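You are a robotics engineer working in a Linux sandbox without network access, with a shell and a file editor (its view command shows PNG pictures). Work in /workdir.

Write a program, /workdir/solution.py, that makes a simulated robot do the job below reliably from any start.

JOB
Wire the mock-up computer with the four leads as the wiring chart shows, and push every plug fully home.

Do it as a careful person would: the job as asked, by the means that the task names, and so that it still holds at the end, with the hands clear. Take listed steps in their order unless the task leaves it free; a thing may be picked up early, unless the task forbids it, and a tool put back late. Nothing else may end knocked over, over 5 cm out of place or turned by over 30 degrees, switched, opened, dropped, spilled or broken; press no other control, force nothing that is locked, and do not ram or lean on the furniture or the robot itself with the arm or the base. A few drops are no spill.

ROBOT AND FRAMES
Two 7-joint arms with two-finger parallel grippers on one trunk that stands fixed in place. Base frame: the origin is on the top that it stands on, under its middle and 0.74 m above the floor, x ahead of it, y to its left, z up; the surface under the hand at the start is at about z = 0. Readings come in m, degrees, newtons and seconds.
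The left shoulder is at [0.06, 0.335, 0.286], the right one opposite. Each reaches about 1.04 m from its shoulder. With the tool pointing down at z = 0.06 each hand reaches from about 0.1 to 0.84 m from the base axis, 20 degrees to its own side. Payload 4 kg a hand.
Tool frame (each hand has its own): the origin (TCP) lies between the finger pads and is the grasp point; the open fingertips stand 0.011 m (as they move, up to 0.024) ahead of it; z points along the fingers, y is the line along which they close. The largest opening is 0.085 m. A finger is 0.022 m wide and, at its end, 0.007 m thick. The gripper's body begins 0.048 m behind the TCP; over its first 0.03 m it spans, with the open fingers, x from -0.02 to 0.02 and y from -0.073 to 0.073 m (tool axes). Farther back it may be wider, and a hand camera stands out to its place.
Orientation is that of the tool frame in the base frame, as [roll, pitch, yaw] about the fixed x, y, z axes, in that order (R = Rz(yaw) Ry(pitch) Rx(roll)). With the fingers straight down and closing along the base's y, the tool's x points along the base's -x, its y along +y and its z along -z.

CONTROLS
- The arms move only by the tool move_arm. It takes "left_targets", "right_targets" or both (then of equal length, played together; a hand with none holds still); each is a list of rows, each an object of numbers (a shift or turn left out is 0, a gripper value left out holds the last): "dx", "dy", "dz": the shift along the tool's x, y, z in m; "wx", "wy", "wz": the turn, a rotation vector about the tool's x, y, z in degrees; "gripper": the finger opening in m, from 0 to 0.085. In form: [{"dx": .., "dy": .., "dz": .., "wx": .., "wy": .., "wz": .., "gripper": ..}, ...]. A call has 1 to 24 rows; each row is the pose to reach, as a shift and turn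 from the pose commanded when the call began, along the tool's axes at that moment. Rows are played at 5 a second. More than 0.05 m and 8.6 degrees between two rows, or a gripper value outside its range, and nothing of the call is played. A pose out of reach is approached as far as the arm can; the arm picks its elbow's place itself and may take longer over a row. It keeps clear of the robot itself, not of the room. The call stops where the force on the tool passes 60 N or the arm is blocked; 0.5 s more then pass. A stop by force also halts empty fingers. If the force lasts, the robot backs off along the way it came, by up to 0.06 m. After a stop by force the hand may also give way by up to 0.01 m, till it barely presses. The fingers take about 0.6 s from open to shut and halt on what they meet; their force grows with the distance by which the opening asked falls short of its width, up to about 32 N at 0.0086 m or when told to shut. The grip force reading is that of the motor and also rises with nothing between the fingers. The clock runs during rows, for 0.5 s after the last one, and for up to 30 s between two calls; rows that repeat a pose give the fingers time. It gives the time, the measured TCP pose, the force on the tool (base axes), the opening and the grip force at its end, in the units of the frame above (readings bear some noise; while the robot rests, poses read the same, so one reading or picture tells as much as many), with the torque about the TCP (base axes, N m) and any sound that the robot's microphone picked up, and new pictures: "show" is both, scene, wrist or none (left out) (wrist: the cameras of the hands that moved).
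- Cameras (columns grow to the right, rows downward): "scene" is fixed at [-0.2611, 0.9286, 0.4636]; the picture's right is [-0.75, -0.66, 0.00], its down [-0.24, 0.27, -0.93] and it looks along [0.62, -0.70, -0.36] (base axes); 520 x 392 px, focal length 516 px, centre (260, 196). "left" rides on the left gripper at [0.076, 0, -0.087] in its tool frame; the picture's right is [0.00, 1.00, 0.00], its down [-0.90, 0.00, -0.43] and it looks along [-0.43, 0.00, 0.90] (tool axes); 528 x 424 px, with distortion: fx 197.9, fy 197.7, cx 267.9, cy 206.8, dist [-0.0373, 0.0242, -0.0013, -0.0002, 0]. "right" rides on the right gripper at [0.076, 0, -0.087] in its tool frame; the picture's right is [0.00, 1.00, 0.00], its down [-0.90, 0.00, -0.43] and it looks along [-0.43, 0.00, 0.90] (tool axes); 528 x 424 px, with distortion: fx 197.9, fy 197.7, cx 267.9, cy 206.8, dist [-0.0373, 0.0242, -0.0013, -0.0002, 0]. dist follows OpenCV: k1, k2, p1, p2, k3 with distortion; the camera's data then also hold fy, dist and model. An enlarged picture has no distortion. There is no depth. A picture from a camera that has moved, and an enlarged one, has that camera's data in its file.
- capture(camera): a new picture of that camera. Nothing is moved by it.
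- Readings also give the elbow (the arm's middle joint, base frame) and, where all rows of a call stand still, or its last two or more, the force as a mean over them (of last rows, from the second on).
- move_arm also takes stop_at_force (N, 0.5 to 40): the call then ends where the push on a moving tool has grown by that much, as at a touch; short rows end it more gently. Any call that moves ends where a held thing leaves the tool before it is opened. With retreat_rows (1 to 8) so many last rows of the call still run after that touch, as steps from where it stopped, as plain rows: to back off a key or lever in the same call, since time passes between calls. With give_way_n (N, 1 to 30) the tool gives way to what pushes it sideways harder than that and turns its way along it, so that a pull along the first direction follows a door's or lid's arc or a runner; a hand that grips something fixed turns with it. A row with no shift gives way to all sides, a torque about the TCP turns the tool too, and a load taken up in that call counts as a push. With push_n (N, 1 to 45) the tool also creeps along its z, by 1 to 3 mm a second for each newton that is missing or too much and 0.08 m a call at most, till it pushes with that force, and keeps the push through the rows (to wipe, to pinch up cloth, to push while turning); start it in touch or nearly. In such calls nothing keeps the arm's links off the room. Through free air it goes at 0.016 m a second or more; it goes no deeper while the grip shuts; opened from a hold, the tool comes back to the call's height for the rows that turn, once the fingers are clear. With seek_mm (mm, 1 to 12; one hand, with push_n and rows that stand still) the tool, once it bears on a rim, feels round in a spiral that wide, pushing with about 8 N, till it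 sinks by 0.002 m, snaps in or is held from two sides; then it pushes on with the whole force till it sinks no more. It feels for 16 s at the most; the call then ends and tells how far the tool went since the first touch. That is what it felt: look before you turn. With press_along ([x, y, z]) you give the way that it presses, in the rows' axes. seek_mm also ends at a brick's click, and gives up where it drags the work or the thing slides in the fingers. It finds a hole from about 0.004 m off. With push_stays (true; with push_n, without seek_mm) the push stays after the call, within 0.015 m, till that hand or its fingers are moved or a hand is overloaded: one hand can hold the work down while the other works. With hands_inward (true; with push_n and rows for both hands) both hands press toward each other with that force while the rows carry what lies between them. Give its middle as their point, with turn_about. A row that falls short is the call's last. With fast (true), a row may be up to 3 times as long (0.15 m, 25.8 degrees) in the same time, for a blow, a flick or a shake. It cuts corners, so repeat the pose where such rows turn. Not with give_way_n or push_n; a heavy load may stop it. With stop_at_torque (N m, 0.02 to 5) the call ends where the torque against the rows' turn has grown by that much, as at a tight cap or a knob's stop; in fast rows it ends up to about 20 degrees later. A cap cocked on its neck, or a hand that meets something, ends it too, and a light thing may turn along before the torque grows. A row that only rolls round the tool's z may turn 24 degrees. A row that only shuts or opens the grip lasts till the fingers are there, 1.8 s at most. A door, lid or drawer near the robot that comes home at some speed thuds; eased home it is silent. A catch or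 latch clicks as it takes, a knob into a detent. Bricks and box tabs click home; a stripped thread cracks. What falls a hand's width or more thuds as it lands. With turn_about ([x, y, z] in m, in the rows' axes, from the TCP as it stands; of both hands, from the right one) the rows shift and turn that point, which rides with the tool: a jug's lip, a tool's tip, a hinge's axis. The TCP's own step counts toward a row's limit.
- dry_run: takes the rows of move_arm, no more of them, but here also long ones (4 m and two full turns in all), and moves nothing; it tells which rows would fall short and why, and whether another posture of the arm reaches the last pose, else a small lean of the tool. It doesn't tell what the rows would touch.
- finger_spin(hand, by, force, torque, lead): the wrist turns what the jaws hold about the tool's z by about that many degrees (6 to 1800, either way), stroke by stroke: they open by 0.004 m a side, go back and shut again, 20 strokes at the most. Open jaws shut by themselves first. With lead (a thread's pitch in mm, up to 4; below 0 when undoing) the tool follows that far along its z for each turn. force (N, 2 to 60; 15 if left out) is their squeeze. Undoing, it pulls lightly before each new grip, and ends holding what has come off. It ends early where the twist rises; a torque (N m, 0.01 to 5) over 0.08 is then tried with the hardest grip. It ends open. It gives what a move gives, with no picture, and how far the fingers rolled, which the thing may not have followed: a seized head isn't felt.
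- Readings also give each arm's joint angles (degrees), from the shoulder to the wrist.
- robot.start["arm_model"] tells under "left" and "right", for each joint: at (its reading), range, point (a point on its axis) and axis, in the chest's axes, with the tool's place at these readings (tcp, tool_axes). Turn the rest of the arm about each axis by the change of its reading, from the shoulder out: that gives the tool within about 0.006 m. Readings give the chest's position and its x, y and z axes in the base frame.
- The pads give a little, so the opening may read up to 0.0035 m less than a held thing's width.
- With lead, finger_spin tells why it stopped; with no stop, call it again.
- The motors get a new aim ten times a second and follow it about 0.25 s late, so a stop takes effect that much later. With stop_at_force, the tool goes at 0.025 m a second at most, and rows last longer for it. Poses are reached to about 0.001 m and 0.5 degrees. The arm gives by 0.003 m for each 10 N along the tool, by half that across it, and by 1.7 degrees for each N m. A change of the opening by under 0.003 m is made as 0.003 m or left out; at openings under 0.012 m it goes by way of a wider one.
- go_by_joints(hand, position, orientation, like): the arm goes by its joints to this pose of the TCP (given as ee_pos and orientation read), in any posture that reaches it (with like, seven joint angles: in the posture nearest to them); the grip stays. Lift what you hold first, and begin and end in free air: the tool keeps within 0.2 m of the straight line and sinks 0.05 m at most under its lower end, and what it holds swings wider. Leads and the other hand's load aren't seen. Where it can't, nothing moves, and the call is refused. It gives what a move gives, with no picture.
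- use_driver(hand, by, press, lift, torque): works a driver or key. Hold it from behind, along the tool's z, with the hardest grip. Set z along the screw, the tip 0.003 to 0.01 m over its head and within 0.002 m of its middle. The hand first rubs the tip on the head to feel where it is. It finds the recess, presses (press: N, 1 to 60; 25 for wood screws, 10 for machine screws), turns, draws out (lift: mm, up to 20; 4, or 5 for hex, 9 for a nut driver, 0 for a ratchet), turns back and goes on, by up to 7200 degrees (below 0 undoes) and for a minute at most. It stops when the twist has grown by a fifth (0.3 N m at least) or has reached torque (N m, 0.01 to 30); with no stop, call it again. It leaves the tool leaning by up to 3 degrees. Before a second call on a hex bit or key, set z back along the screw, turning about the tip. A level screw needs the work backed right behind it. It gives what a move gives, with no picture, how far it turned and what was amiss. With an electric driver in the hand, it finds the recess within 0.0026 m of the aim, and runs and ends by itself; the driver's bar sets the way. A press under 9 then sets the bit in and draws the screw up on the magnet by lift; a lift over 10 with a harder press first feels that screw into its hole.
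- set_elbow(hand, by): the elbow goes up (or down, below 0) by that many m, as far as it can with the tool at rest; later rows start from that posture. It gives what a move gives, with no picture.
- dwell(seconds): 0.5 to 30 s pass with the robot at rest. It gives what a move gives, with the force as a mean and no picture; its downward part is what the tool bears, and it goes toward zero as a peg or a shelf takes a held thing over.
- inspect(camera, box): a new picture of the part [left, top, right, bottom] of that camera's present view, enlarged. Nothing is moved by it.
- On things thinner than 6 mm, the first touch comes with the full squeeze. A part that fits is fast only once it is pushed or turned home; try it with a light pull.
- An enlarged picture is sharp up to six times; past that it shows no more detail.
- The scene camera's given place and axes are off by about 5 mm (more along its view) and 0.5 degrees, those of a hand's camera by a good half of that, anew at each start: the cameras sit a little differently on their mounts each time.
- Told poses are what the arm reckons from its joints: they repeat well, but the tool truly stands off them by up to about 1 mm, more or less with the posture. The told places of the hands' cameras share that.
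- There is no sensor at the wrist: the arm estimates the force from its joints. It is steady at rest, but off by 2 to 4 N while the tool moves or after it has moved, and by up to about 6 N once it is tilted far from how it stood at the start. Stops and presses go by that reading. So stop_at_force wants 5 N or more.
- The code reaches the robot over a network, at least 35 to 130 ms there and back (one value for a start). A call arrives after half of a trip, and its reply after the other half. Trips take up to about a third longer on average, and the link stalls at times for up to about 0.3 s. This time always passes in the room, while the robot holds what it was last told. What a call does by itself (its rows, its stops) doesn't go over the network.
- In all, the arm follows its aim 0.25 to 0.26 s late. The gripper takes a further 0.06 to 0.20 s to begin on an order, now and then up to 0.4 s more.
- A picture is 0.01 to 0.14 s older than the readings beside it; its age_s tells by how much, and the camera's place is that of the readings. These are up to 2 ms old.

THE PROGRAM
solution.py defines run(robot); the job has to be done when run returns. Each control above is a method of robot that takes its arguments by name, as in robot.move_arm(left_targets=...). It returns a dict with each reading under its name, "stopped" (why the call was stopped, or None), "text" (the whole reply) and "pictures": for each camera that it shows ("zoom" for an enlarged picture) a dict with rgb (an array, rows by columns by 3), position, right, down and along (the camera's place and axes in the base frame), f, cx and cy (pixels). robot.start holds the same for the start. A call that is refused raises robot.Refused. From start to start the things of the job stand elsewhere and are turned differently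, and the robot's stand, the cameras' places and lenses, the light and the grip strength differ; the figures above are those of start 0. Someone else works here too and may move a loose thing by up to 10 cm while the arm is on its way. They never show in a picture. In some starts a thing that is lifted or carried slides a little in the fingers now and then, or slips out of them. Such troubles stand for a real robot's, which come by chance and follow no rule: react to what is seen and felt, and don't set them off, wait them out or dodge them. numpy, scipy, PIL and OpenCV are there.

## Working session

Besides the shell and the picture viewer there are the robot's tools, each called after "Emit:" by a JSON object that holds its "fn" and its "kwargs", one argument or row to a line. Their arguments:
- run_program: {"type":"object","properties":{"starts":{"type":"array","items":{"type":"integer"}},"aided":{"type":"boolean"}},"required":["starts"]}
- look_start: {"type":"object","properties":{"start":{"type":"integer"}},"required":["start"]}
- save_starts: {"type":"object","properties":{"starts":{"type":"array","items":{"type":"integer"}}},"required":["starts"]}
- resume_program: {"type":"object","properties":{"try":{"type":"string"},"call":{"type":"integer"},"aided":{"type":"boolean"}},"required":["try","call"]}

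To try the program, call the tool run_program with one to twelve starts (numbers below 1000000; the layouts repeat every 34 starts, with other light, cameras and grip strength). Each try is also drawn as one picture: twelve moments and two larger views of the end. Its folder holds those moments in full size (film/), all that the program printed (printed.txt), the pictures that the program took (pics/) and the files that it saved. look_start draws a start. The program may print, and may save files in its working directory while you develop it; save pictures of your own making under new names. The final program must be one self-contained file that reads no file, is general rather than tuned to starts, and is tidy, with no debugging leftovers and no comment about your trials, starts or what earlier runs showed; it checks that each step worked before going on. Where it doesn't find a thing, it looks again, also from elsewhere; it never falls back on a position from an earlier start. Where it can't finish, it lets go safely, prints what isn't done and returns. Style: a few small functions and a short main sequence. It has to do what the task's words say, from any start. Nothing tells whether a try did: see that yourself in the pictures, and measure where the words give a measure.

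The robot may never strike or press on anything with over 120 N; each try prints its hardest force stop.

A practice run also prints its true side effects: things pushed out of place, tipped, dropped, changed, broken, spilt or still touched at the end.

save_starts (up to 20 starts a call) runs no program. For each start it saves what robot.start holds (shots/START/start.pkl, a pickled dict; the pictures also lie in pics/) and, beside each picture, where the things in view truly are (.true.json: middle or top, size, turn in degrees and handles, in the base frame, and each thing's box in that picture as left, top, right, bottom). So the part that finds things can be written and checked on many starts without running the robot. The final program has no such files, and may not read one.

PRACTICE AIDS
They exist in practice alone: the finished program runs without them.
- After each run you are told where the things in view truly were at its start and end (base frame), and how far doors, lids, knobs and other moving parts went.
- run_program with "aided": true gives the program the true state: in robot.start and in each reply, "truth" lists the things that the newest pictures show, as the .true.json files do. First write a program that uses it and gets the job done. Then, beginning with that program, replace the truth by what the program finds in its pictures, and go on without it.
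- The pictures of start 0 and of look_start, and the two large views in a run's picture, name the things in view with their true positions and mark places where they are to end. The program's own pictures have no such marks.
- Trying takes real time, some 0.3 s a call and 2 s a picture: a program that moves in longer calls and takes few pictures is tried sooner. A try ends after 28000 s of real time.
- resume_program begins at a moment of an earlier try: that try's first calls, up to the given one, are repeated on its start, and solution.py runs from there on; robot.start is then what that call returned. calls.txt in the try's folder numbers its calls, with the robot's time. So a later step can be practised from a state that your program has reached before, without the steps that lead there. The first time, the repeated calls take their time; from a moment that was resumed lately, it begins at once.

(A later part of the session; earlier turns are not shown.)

Emit:
{"fn": "run_program", "kwargs": {
  "starts": [25,15,7,1,21,9,3,0]
}}

```text
start 25: the program crashed; ended at 313 s after 176 calls; force stops 0; side effects: mock audio lead b is still touched; picture: runs/015_start25/film.png
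truly, at the start (base frame, m): yellow video lead middle [0.192, 0.348, 0.003]; yellow video plug middle [0.278, 0.411, 0.006], turned -71.0 degrees; yellow video plug middle [0.299, 0.351, 0.006], turned -71.0 degrees; red power lead middle [0.188, 0.244, 0.004]; red power plug middle [0.28, 0.3, 0.006], turned -77.0 degrees; red power plug middle [0.295, 0.237, 0.006], turned -77.0 degrees; green audio lead middle [0.119, 0.216, 0.003]; green audio plug middle [0.223, 0.249, 0.006], turned -90.0 degrees; green audio plug middle [0.223, 0.185, 0.006], turned -90.0 degrees; blue usb lead middle [0.195, -0.006, 0.003]; blue usb plug middle [0.28, 0.059, 0.005], turned -70.0 degrees; blue usb plug middle [0.302, -0.001, 0.005], turned -70.0 degrees; wiring chart middle [0.548, 0.185, 0.255], turned -90.0 degrees; yellow keycap middle [0.31, -0.19, 0.016], turned -90.0 degrees; red keycap middle [0.26, -0.19, 0.016], turned -90.0 degrees; green key switch middle [0.205, -0.168, 0.019], turned -90.0 degrees
truly, at the end (base frame, m): yellow video lead middle [0.192, 0.348, 0.003]; yellow video plug middle [0.278, 0.411, 0.006], turned -71.0 degrees; yellow video plug middle [0.299, 0.351, 0.006], turned -71.0 degrees; red power lead middle [0.207, 0.208, 0.005]; red power plug middle [0.279, 0.297, 0.006], turned -57.0 degrees; red power plug middle [0.301, 0.234, 0.006], turned -49.0 degrees; green audio lead middle [0.221, 0.004, 0.01]; green audio plug middle [0.182, 0.175, 0.006], turned -2.0 degrees; green audio plug middle [0.354, -0.091, 0.033], turned -90.0 degrees; blue usb lead middle [0.14, -0.138, 0.012]; blue usb plug middle [0.233, -0.107, 0.006], turned -83.0 degrees; blue usb plug middle [0.199, -0.093, 0.005], turned -57.0 degrees; yellow keycap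 middle [0.31, -0.19, 0.016], turned -90.0 degrees; red keycap middle [0.26, -0.19, 0.016], turned -90.0 degrees; green keycap middle [0.31, -0.24, 0.016], turned -90.0 degrees; green key switch middle [0.205, -0.168, 0.019], turned -89.0 degrees
LIMIT
Traceback (most recent call last):
  File "solution.py", line 858, in run
    finally: _pickle.dump(LOG, open('log.pkl', 'wb')); open('notes.txt', 'w').write('\n'.join(NOTES)); open('moves.txt', 'w').write('\n'.join(MOVES))
             ~~~~~~~~~~~~^^^^^^^^^^^^^^^^^^^^^^^^^^^^
AttributeError: Can't get local object 'Spy.__getattr__.<locals>.call'

start 15: the program crashed; ended at 320 s after 176 calls; force stops 0; side effects: mock video lead b is still touched; picture: runs/015_start15/film.png
truly, at the start (base frame, m): yellow video lead middle [0.142, 0.557, 0.003]; yellow video plug middle [0.248, 0.547, 0.006], turned -112.0 degrees; yellow video plug middle [0.223, 0.488, 0.006], turned -112.0 degrees; red power lead middle [0.214, 0.397, 0.003]; red power plug middle [0.31, 0.444, 0.006], turned -81.0 degrees; red power plug middle [0.319, 0.381, 0.006], turned -81.0 degrees; green audio lead middle [0.205, 0.238, 0.003]; green audio plug middle [0.311, 0.273, 0.006], turned -86.0 degrees; green audio plug middle [0.308, 0.209, 0.006], turned -87.0 degrees; blue usb lead middle [0.219, 0.191, 0.004]; blue usb plug middle [0.318, 0.155, 0.005], turned -125.0 degrees; blue usb plug middle [0.283, 0.103, 0.005], turned -128.0 degrees; yellow keycap middle [0.31, -0.04, 0.016], turned -90.0 degrees; red keycap middle [0.26, -0.04, 0.016], turned -90.0 degrees; green keycap middle [0.31, -0.09, 0.016], turned -90.0 degrees; wiring chart middle [0.548, 0.335, 0.255], turned -90.0 degrees
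truly, at the end (base frame, m): yellow video lead middle [0.139, 0.276, 0.029]; yellow video plug middle [0.184, 0.431, 0.006], turned -23.0 degrees; yellow video plug middle [0.223, 0.178, 0.083], turned -90.0 degrees; red power lead middle [0.215, 0.388, 0.003]; red power plug middle [0.309, 0.444, 0.006], turned -76.0 degrees; red power plug middle [0.32, 0.381, 0.006], turned -80.0 degrees; green audio lead middle [0.274, 0.176, 0.02]; green audio plug middle [0.357, 0.291, 0.034], turned -90.0 degrees; green audio plug middle [0.357, 0.059, 0.034], turned -91.0 degrees; blue usb lead middle [0.2, 0.167, 0.007]; blue usb plug middle [0.139, 0.08, 0.006], turned 145.0 degrees; blue usb plug middle [0.206, 0.085, 0.005], turned -159.0 degrees; green key switch middle [0.205, -0.018, 0.019], turned -90.0 degrees; red keycap middle [0.26, -0.04, 0.016], turned -90.0 degrees; red key switch middle [0.205, -0.045, 0.019], turned -90.0 degrees; yellow keycap middle [0.31, -0.04, 0.016], turned -90.0 degrees
LIMIT
Traceback (most recent call last):
  File "solution.py", line 858, in run
    finally: _pickle.dump(LOG, open('log.pkl', 'wb')); open('notes.txt', 'w').write('\n'.join(NOTES)); open('moves.txt', 'w').write('\n'.join(MOVES))
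             ~~~~~~~~~~~~^^^^^^^^^^^^^^^^^^^^^^^^^^^^
AttributeError: Can't get local object 'Spy.__getattr__.<locals>.call'

start 7: the program crashed; ended at 330 s after 176 calls; force stops 0; side effects: none; picture: runs/015_start7/film.png
truly, at the start (base frame, m): yellow video lead middle [0.183, 0.403, 0.003]; yellow video plug middle [0.289, 0.387, 0.006], turned -116.0 degrees; yellow video plug middle [0.26, 0.33, 0.006], turned -116.0 degrees; red power lead middle [0.264, 0.203, 0.003]; red power plug middle [0.344, 0.274, 0.006], turned -66.0 degrees; red power plug middle [0.37, 0.215, 0.006], turned -66.0 degrees; green audio lead middle [0.24, 0.117, 0.003]; green audio plug middle [0.348, 0.125, 0.006], turned -103.0 degrees; green audio plug middle [0.334, 0.063, 0.006], turned -103.0 degrees; blue usb lead middle [0.256, -0.004, 0.003]; blue usb plug middle [0.362, -0.01, 0.005], turned -110.0 degrees; blue usb plug middle [0.34, -0.07, 0.005], turned -110.0 degrees; wiring chart middle [0.598, 0.185, 0.255], turned -90.0 degrees; yellow keycap middle [0.36, -0.19, 0.016], turned -90.0 degrees; green key switch middle [0.255, -0.168, 0.019], turned -90.0 degrees; red keycap middle [0.31, -0.19, 0.016], turned -90.0 degrees
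truly, at the end (base frame, m): yellow video lead middle [0.183, 0.403, 0.003]; yellow video plug middle [0.289, 0.387, 0.006], turned -116.0 degrees; yellow video plug middle [0.26, 0.33, 0.006], turned -116.0 degrees; red power lead middle [0.264, 0.203, 0.003]; red power plug middle [0.344, 0.274, 0.006], turned -66.0 degrees; red power plug middle [0.37, 0.215, 0.006], turned -66.0 degrees; green audio lead middle [0.325, 0.026, 0.018]; green audio plug middle [0.408, 0.141, 0.034], turned -90.0 degrees; green audio plug middle [0.407, -0.091, 0.034], turned -91.0 degrees; blue usb lead middle [0.162, -0.083, 0.003]; blue usb plug middle [0.24, -0.023, 0.005], turned -79.0 degrees; blue usb plug middle [0.28, -0.093, 0.005], turned -82.0 degrees; wiring chart middle [0.598, 0.185, 0.255], turned -90.0 degrees; green key switch middle [0.255, -0.168, 0.019], turned -90.0 degrees; yellow keycap middle [0.36, -0.19, 0.016], turned -90.0 degrees; red keycap middle [0.31, -0.19, 0.016], turned -90.0 degrees
LIMIT
Traceback (most recent call last):
  File "solution.py", line 858, in run
    finally: _pickle.dump(LOG, open('log.pkl', 'wb')); open('notes.txt', 'w').write('\n'.join(NOTES)); open('moves.txt', 'w').write('\n'.join(MOVES))
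             ~~~~~~~~~~~~^^^^^^^^^^^^^^^^^^^^^^^^^^^^
AttributeError: Can't get local object 'Spy.__getattr__.<locals>.call'

start 1: the program crashed; ended at 365 s after 177 calls; force stops 0; side effects: none; picture: runs/015_start1/film.png
truly, at the start (base frame, m): yellow video lead middle [0.21, 0.575, 0.004]; yellow video plug middle [0.322, 0.556, 0.006], turned -116.0 degrees; yellow video plug middle [0.264, 0.48, 0.006], turned -131.0 degrees; red power lead middle [0.264, 0.496, 0.003]; red power plug middle [0.368, 0.506, 0.006], turned -107.0 degrees; red power plug middle [0.359, 0.441, 0.006], turned -102.0 degrees; green audio lead middle [0.194, 0.257, 0.003]; green audio plug middle [0.282, 0.321, 0.006], turned -71.0 degrees; green audio plug middle [0.303, 0.26, 0.006], turned -71.0 degrees; blue usb lead middle [0.215, 0.14, 0.003]; blue usb plug middle [0.317, 0.17, 0.005], turned -91.0 degrees; blue usb plug middle [0.316, 0.106, 0.005], turned -91.0 degrees; wiring chart middle [0.598, 0.335, 0.255], turned -90.0 degrees; yellow keycap middle [0.36, -0.04, 0.016], turned -90.0 degrees; red keycap middle [0.31, -0.04, 0.016], turned -90.0 degrees; green keycap middle [0.36, -0.09, 0.016], turned -90.0 degrees
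truly, at the end (base frame, m): yellow video lead middle [0.21, 0.575, 0.004]; yellow video plug middle [0.322, 0.556, 0.006], turned -116.0 degrees; yellow video plug middle [0.264, 0.48, 0.006], turned -131.0 degrees; red power lead middle [0.264, 0.496, 0.003]; red power plug middle [0.368, 0.506, 0.006], turned -107.0 degrees; red power plug middle [0.359, 0.441, 0.006], turned -102.0 degrees; green audio lead middle [0.263, 0.087, 0.015]; green audio plug middle [0.26, 0.22, 0.006], turned -29.0 degrees; green audio plug middle [0.408, 0.059, 0.034], turned -90.0 degrees; blue usb lead middle [0.157, 0.075, 0.003]; blue usb plug middle [0.244, 0.147, 0.005], turned -62.0 degrees; blue usb plug middle [0.26, 0.076, 0.005], turned -68.0 degrees; green key switch middle [0.255, -0.018, 0.019], turned -90.0 degrees; red key switch middle [0.255, -0.045, 0.019], turned -90.0 degrees; red keycap middle [0.31, -0.04, 0.016], turned -90.0 degrees; yellow keycap middle [0.36, -0.04, 0.016], turned -90.0 degrees
LIMIT
Traceback (most recent call last):
  File "solution.py", line 858, in run
    finally: _pickle.dump(LOG, open('log.pkl', 'wb')); open('notes.txt', 'w').write('\n'.join(NOTES)); open('moves.txt', 'w').write('\n'.join(MOVES))
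             ~~~~~~~~~~~~^^^^^^^^^^^^^^^^^^^^^^^^^^^^
AttributeError: Can't get local object 'Spy.__getattr__.<locals>.call'

start 21: the program crashed; ended at 342 s after 176 calls; force stops 0; side effects: mock video lead b is still touched; picture: runs/015_start21/film.png
truly, at the start (base frame, m): yellow video lead middle [0.263, 0.554, 0.003]; yellow video plug middle [0.368, 0.536, 0.006], turned -117.0 degrees; yellow video plug middle [0.338, 0.479, 0.006], turned -117.0 degrees; red power lead middle [0.244, 0.398, 0.003]; red power plug middle [0.35, 0.412, 0.006], turned -100.0 degrees; red power plug middle [0.339, 0.349, 0.006], turned -100.0 degrees; green audio lead middle [0.194, 0.311, 0.003]; green audio plug middle [0.296, 0.273, 0.006], turned -128.0 degrees; green audio plug middle [0.257, 0.223, 0.006], turned -127.0 degrees; blue usb lead middle [0.229, 0.175, 0.003]; blue usb plug middle [0.331, 0.207, 0.005], turned -90.0 degrees; blue usb plug middle [0.331, 0.143, 0.005], turned -90.0 degrees; yellow keycap middle [0.36, -0.09, 0.016], turned -90.0 degrees; red keycap middle [0.31, -0.09, 0.016], turned -90.0 degrees; wiring chart middle [0.598, 0.285, 0.255], turned -90.0 degrees; green key switch middle [0.255, -0.068, 0.019], turned -90.0 degrees
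truly, at the end (base frame, m): yellow video lead middle [0.263, 0.554, 0.003]; yellow video plug middle [0.368, 0.536, 0.006], turned -117.0 degrees; yellow video plug middle [0.338, 0.479, 0.006], turned -118.0 degrees; red power lead middle [0.244, 0.398, 0.003]; red power plug middle [0.35, 0.412, 0.006], turned -100.0 degrees; red power plug middle [0.339, 0.349, 0.006], turned -100.0 degrees; green audio lead middle [0.325, 0.125, 0.017]; green audio plug middle [0.407, 0.241, 0.034], turned -90.0 degrees; green audio plug middle [0.407, 0.009, 0.034], turned -90.0 degrees; blue usb lead middle [0.15, 0.078, 0.003]; blue usb plug middle [0.244, 0.147, 0.005], turned -66.0 degrees; blue usb plug middle [0.249, 0.071, 0.005], turned -68.0 degrees; wiring chart middle [0.598, 0.285, 0.255], turned -90.0 degrees
LIMIT
Traceback (most recent call last):
  File "solution.py", line 858, in run
    finally: _pickle.dump(LOG, open('log.pkl', 'wb')); open('notes.txt', 'w').write('\n'.join(NOTES)); open('moves.txt', 'w').write('\n'.join(MOVES))
             ~~~~~~~~~~~~^^^^^^^^^^^^^^^^^^^^^^^^^^^^
AttributeError: Can't get local object 'Spy.__getattr__.<locals>.call'

start 9: the program crashed; ended at 322 s after 176 calls; force stops 0; side effects: mock audio lead b is still touched; picture: runs/015_start9/film.png
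truly, at the start (base frame, m): yellow video lead middle [0.192, 0.419, 0.003]; yellow video plug middle [0.299, 0.42, 0.006], turned -107.0 degrees; yellow video plug middle [0.28, 0.359, 0.006], turned -107.0 degrees; red power lead middle [0.194, 0.22, 0.003]; red power plug middle [0.289, 0.268, 0.006], turned -80.0 degrees; red power plug middle [0.3, 0.205, 0.006], turned -80.0 degrees; green audio lead middle [0.217, 0.083, 0.003]; green audio plug middle [0.314, 0.133, 0.006], turned -80.0 degrees; green audio plug middle [0.325, 0.07, 0.006], turned -80.0 degrees; blue usb lead middle [0.246, -0.06, 0.003]; blue usb plug middle [0.339, -0.009, 0.005], turned -79.0 degrees; blue usb plug middle [0.352, -0.072, 0.005], turned -79.0 degrees; wiring chart middle [0.6, 0.176, 0.255], turned -91.0 degrees; yellow keycap middle [0.36, -0.19, 0.016], turned -90.0 degrees; green key switch middle [0.255, -0.168, 0.019], turned -90.0 degrees; red keycap middle [0.31, -0.19, 0.016], turned -90.0 degrees
truly, at the end (base frame, m): yellow video lead middle [0.192, 0.419, 0.003]; yellow video plug middle [0.299, 0.42, 0.006], turned -107.0 degrees; yellow video plug middle [0.28, 0.359, 0.006], turned -107.0 degrees; red power lead middle [0.194, 0.22, 0.003]; red power plug middle [0.289, 0.268, 0.006], turned -80.0 degrees; red power plug middle [0.3, 0.205, 0.006], turned -80.0 degrees; green audio lead middle [0.325, 0.025, 0.018]; green audio plug middle [0.407, 0.141, 0.034], turned -90.0 degrees; green audio plug middle [0.407, -0.091, 0.034], turned -89.0 degrees; blue usb lead middle [0.214, -0.083, 0.005]; blue usb plug middle [0.233, 0.029, 0.005], turned 175.0 degrees; blue usb plug middle [0.295, -0.095, 0.008], turned 79.0 degrees; yellow keycap middle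 [0.36, -0.19, 0.016], turned -90.0 degrees; red keycap middle [0.31, -0.19, 0.016], turned -90.0 degrees; green keycap middle [0.36, -0.24, 0.016], turned -90.0 degrees; green key switch middle [0.255, -0.168, 0.019], turned -90.0 degrees
LIMIT
Traceback (most recent call last):
  File "solution.py", line 858, in run
    finally: _pickle.dump(LOG, open('log.pkl', 'wb')); open('notes.txt', 'w').write('\n'.join(NOTES)); open('moves.txt', 'w').write('\n'.join(MOVES))
             ~~~~~~~~~~~~^^^^^^^^^^^^^^^^^^^^^^^^^^^^
AttributeError: Can't get local object 'Spy.__getattr__.<locals>.call'

start 3: the program crashed; ended at 303 s after 176 calls; force stops 0; side effects: none; picture: runs/015_start3/film.png
truly, at the start (base frame, m): yellow video lead middle [0.183, 0.153, 0.004]; yellow video plug middle [0.245, 0.239, 0.006], turned -52.0 degrees; yellow video plug middle [0.281, 0.195, 0.006], turned -52.0 degrees; red power lead middle [0.223, 0.108, 0.004]; red power plug middle [0.331, 0.131, 0.006], turned -92.0 degrees; red power plug middle [0.318, 0.067, 0.006], turned -93.0 degrees; green audio lead middle [0.248, -0.025, 0.004]; green audio plug middle [0.355, 0.003, 0.006], turned -92.0 degrees; green audio plug middle [0.35, -0.06, 0.006], turned -94.0 degrees; blue usb lead middle [0.184, -0.078, 0.005]; blue usb plug middle [0.284, -0.104, 0.005], turned -121.0 degrees; blue usb plug middle [0.257, -0.158, 0.005], turned -121.0 degrees; wiring chart middle [0.598, 0.035, 0.255], turned -90.0 degrees; yellow keycap middle [0.36, -0.34, 0.016], turned -90.0 degrees; red keycap middle [0.31, -0.34, 0.016], turned -90.0 degrees; green key switch middle [0.255, -0.318, 0.019], turned -90.0 degrees
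truly, at the end (base frame, m): yellow video lead middle [0.263, -0.045, 0.012]; yellow video plug middle [0.218, 0.115, 0.006], turned -1.0 degrees; yellow video plug middle [0.405, -0.121, 0.034], turned -90.0 degrees; red power lead middle [0.221, 0.042, 0.005]; red power plug middle [0.304, 0.115, 0.006], turned -57.0 degrees; red power plug middle [0.311, 0.076, 0.006], turned -52.0 degrees; green audio lead middle [0.325, -0.124, 0.017]; green audio plug middle [0.407, -0.009, 0.034], turned -90.0 degrees; green audio plug middle [0.407, -0.241, 0.034], turned -90.0 degrees; blue usb lead middle [0.199, -0.074, 0.003]; blue usb plug middle [0.308, -0.111, 0.006], turned -122.0 degrees; blue usb plug middle [0.248, -0.161, 0.005], turned -124.0 degrees; yellow keycap middle [0.36, -0.34, 0.016], turned -90.0 degrees; red keycap middle [0.31, -0.34, 0.016], turned -90.0 degrees; green key switch middle [0.255, -0.318, 0.019], turned -90.0 degrees; wiring chart middle [0.598, 0.035, 0.255], turned -90.0 degrees
LIMIT
Traceback (most recent call last):
  File "solution.py", line 858, in run
    finally: _pickle.dump(LOG, open('log.pkl', 'wb')); open('notes.txt', 'w').write('\n'.join(NOTES)); open('moves.txt', 'w').write('\n'.join(MOVES))
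             ~~~~~~~~~~~~^^^^^^^^^^^^^^^^^^^^^^^^^^^^
AttributeError: Can't get local object 'Spy.__getattr__.<locals>.call'

start 0: the program crashed; ended at 341 s after 177 calls; force stops 0; side effects: mock video lead b is still touched; picture: runs/015_start0/film.png
truly, at the start (base frame, m): yellow video lead middle [0.269, 0.594, 0.003]; yellow video plug middle [0.371, 0.626, 0.006], turned -90.0 degrees; yellow video plug middle [0.371, 0.562, 0.006], turned -90.0 degrees; red power lead middle [0.216, 0.496, 0.003]; red power plug middle [0.322, 0.488, 0.006], turned -110.0 degrees; red power plug middle [0.301, 0.431, 0.006], turned -116.0 degrees; green audio lead middle [0.259, 0.402, 0.003]; green audio plug middle [0.366, 0.378, 0.006], turned -120.0 degrees; green audio plug middle [0.333, 0.323, 0.006], turned -120.0 degrees; blue usb lead middle [0.251, 0.23, 0.003]; blue usb plug middle [0.354, 0.204, 0.005], turned -121.0 degrees; blue usb plug middle [0.321, 0.149, 0.005], turned -121.0 degrees; wiring chart middle [0.598, 0.385, 0.255], turned -90.0 degrees; yellow keycap middle [0.36, 0.01, 0.016], turned -90.0 degrees; red keycap middle [0.31, 0.01, 0.016], turned -90.0 degrees; green key switch middle [0.255, 0.032, 0.019], turned -90.0 degrees
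truly, at the end (base frame, m): yellow video lead middle [0.292, 0.342, 0.014]; yellow video plug middle [0.31, 0.511, 0.011], turned -11.0 degrees; yellow video plug middle [0.388, 0.228, 0.034], turned -90.0 degrees; red power lead middle [0.216, 0.496, 0.003]; red power plug middle [0.321, 0.487, 0.006], turned -109.0 degrees; red power plug middle [0.301, 0.431, 0.006], turned -116.0 degrees; green audio lead middle [0.325, 0.225, 0.018]; green audio plug middle [0.407, 0.341, 0.034], turned -90.0 degrees; green audio plug middle [0.407, 0.109, 0.034], turned -90.0 degrees; blue usb lead middle [0.132, 0.191, 0.004]; blue usb plug middle [0.221, 0.145, 0.006], turned -121.0 degrees; blue usb plug middle [0.231, 0.185, 0.005], turned -90.0 degrees; yellow keycap middle [0.36, 0.01, 0.016], turned -90.0 degrees; red keycap middle [0.31, 0.01, 0.016], turned -90.0 degrees; green key switch middle [0.255, 0.032, 0.019], turned -90.0 degrees; red key switch middle [0.255, 0.005, 0.019], turned -90.0 degrees
Trying again: the fingers did not close on the plug.
LIMIT
Traceback (most recent call last):
  File "solution.py", line 858, in run
    finally: _pickle.dump(LOG, open('log.pkl', 'wb')); open('notes.txt', 'w').write('\n'.join(NOTES)); open('moves.txt', 'w').write('\n'.join(MOVES))
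             ~~~~~~~~~~~~^^^^^^^^^^^^^^^^^^^^^^^^^^^^
AttributeError: Can't get local object 'Spy.__getattr__.<locals>.call'
```

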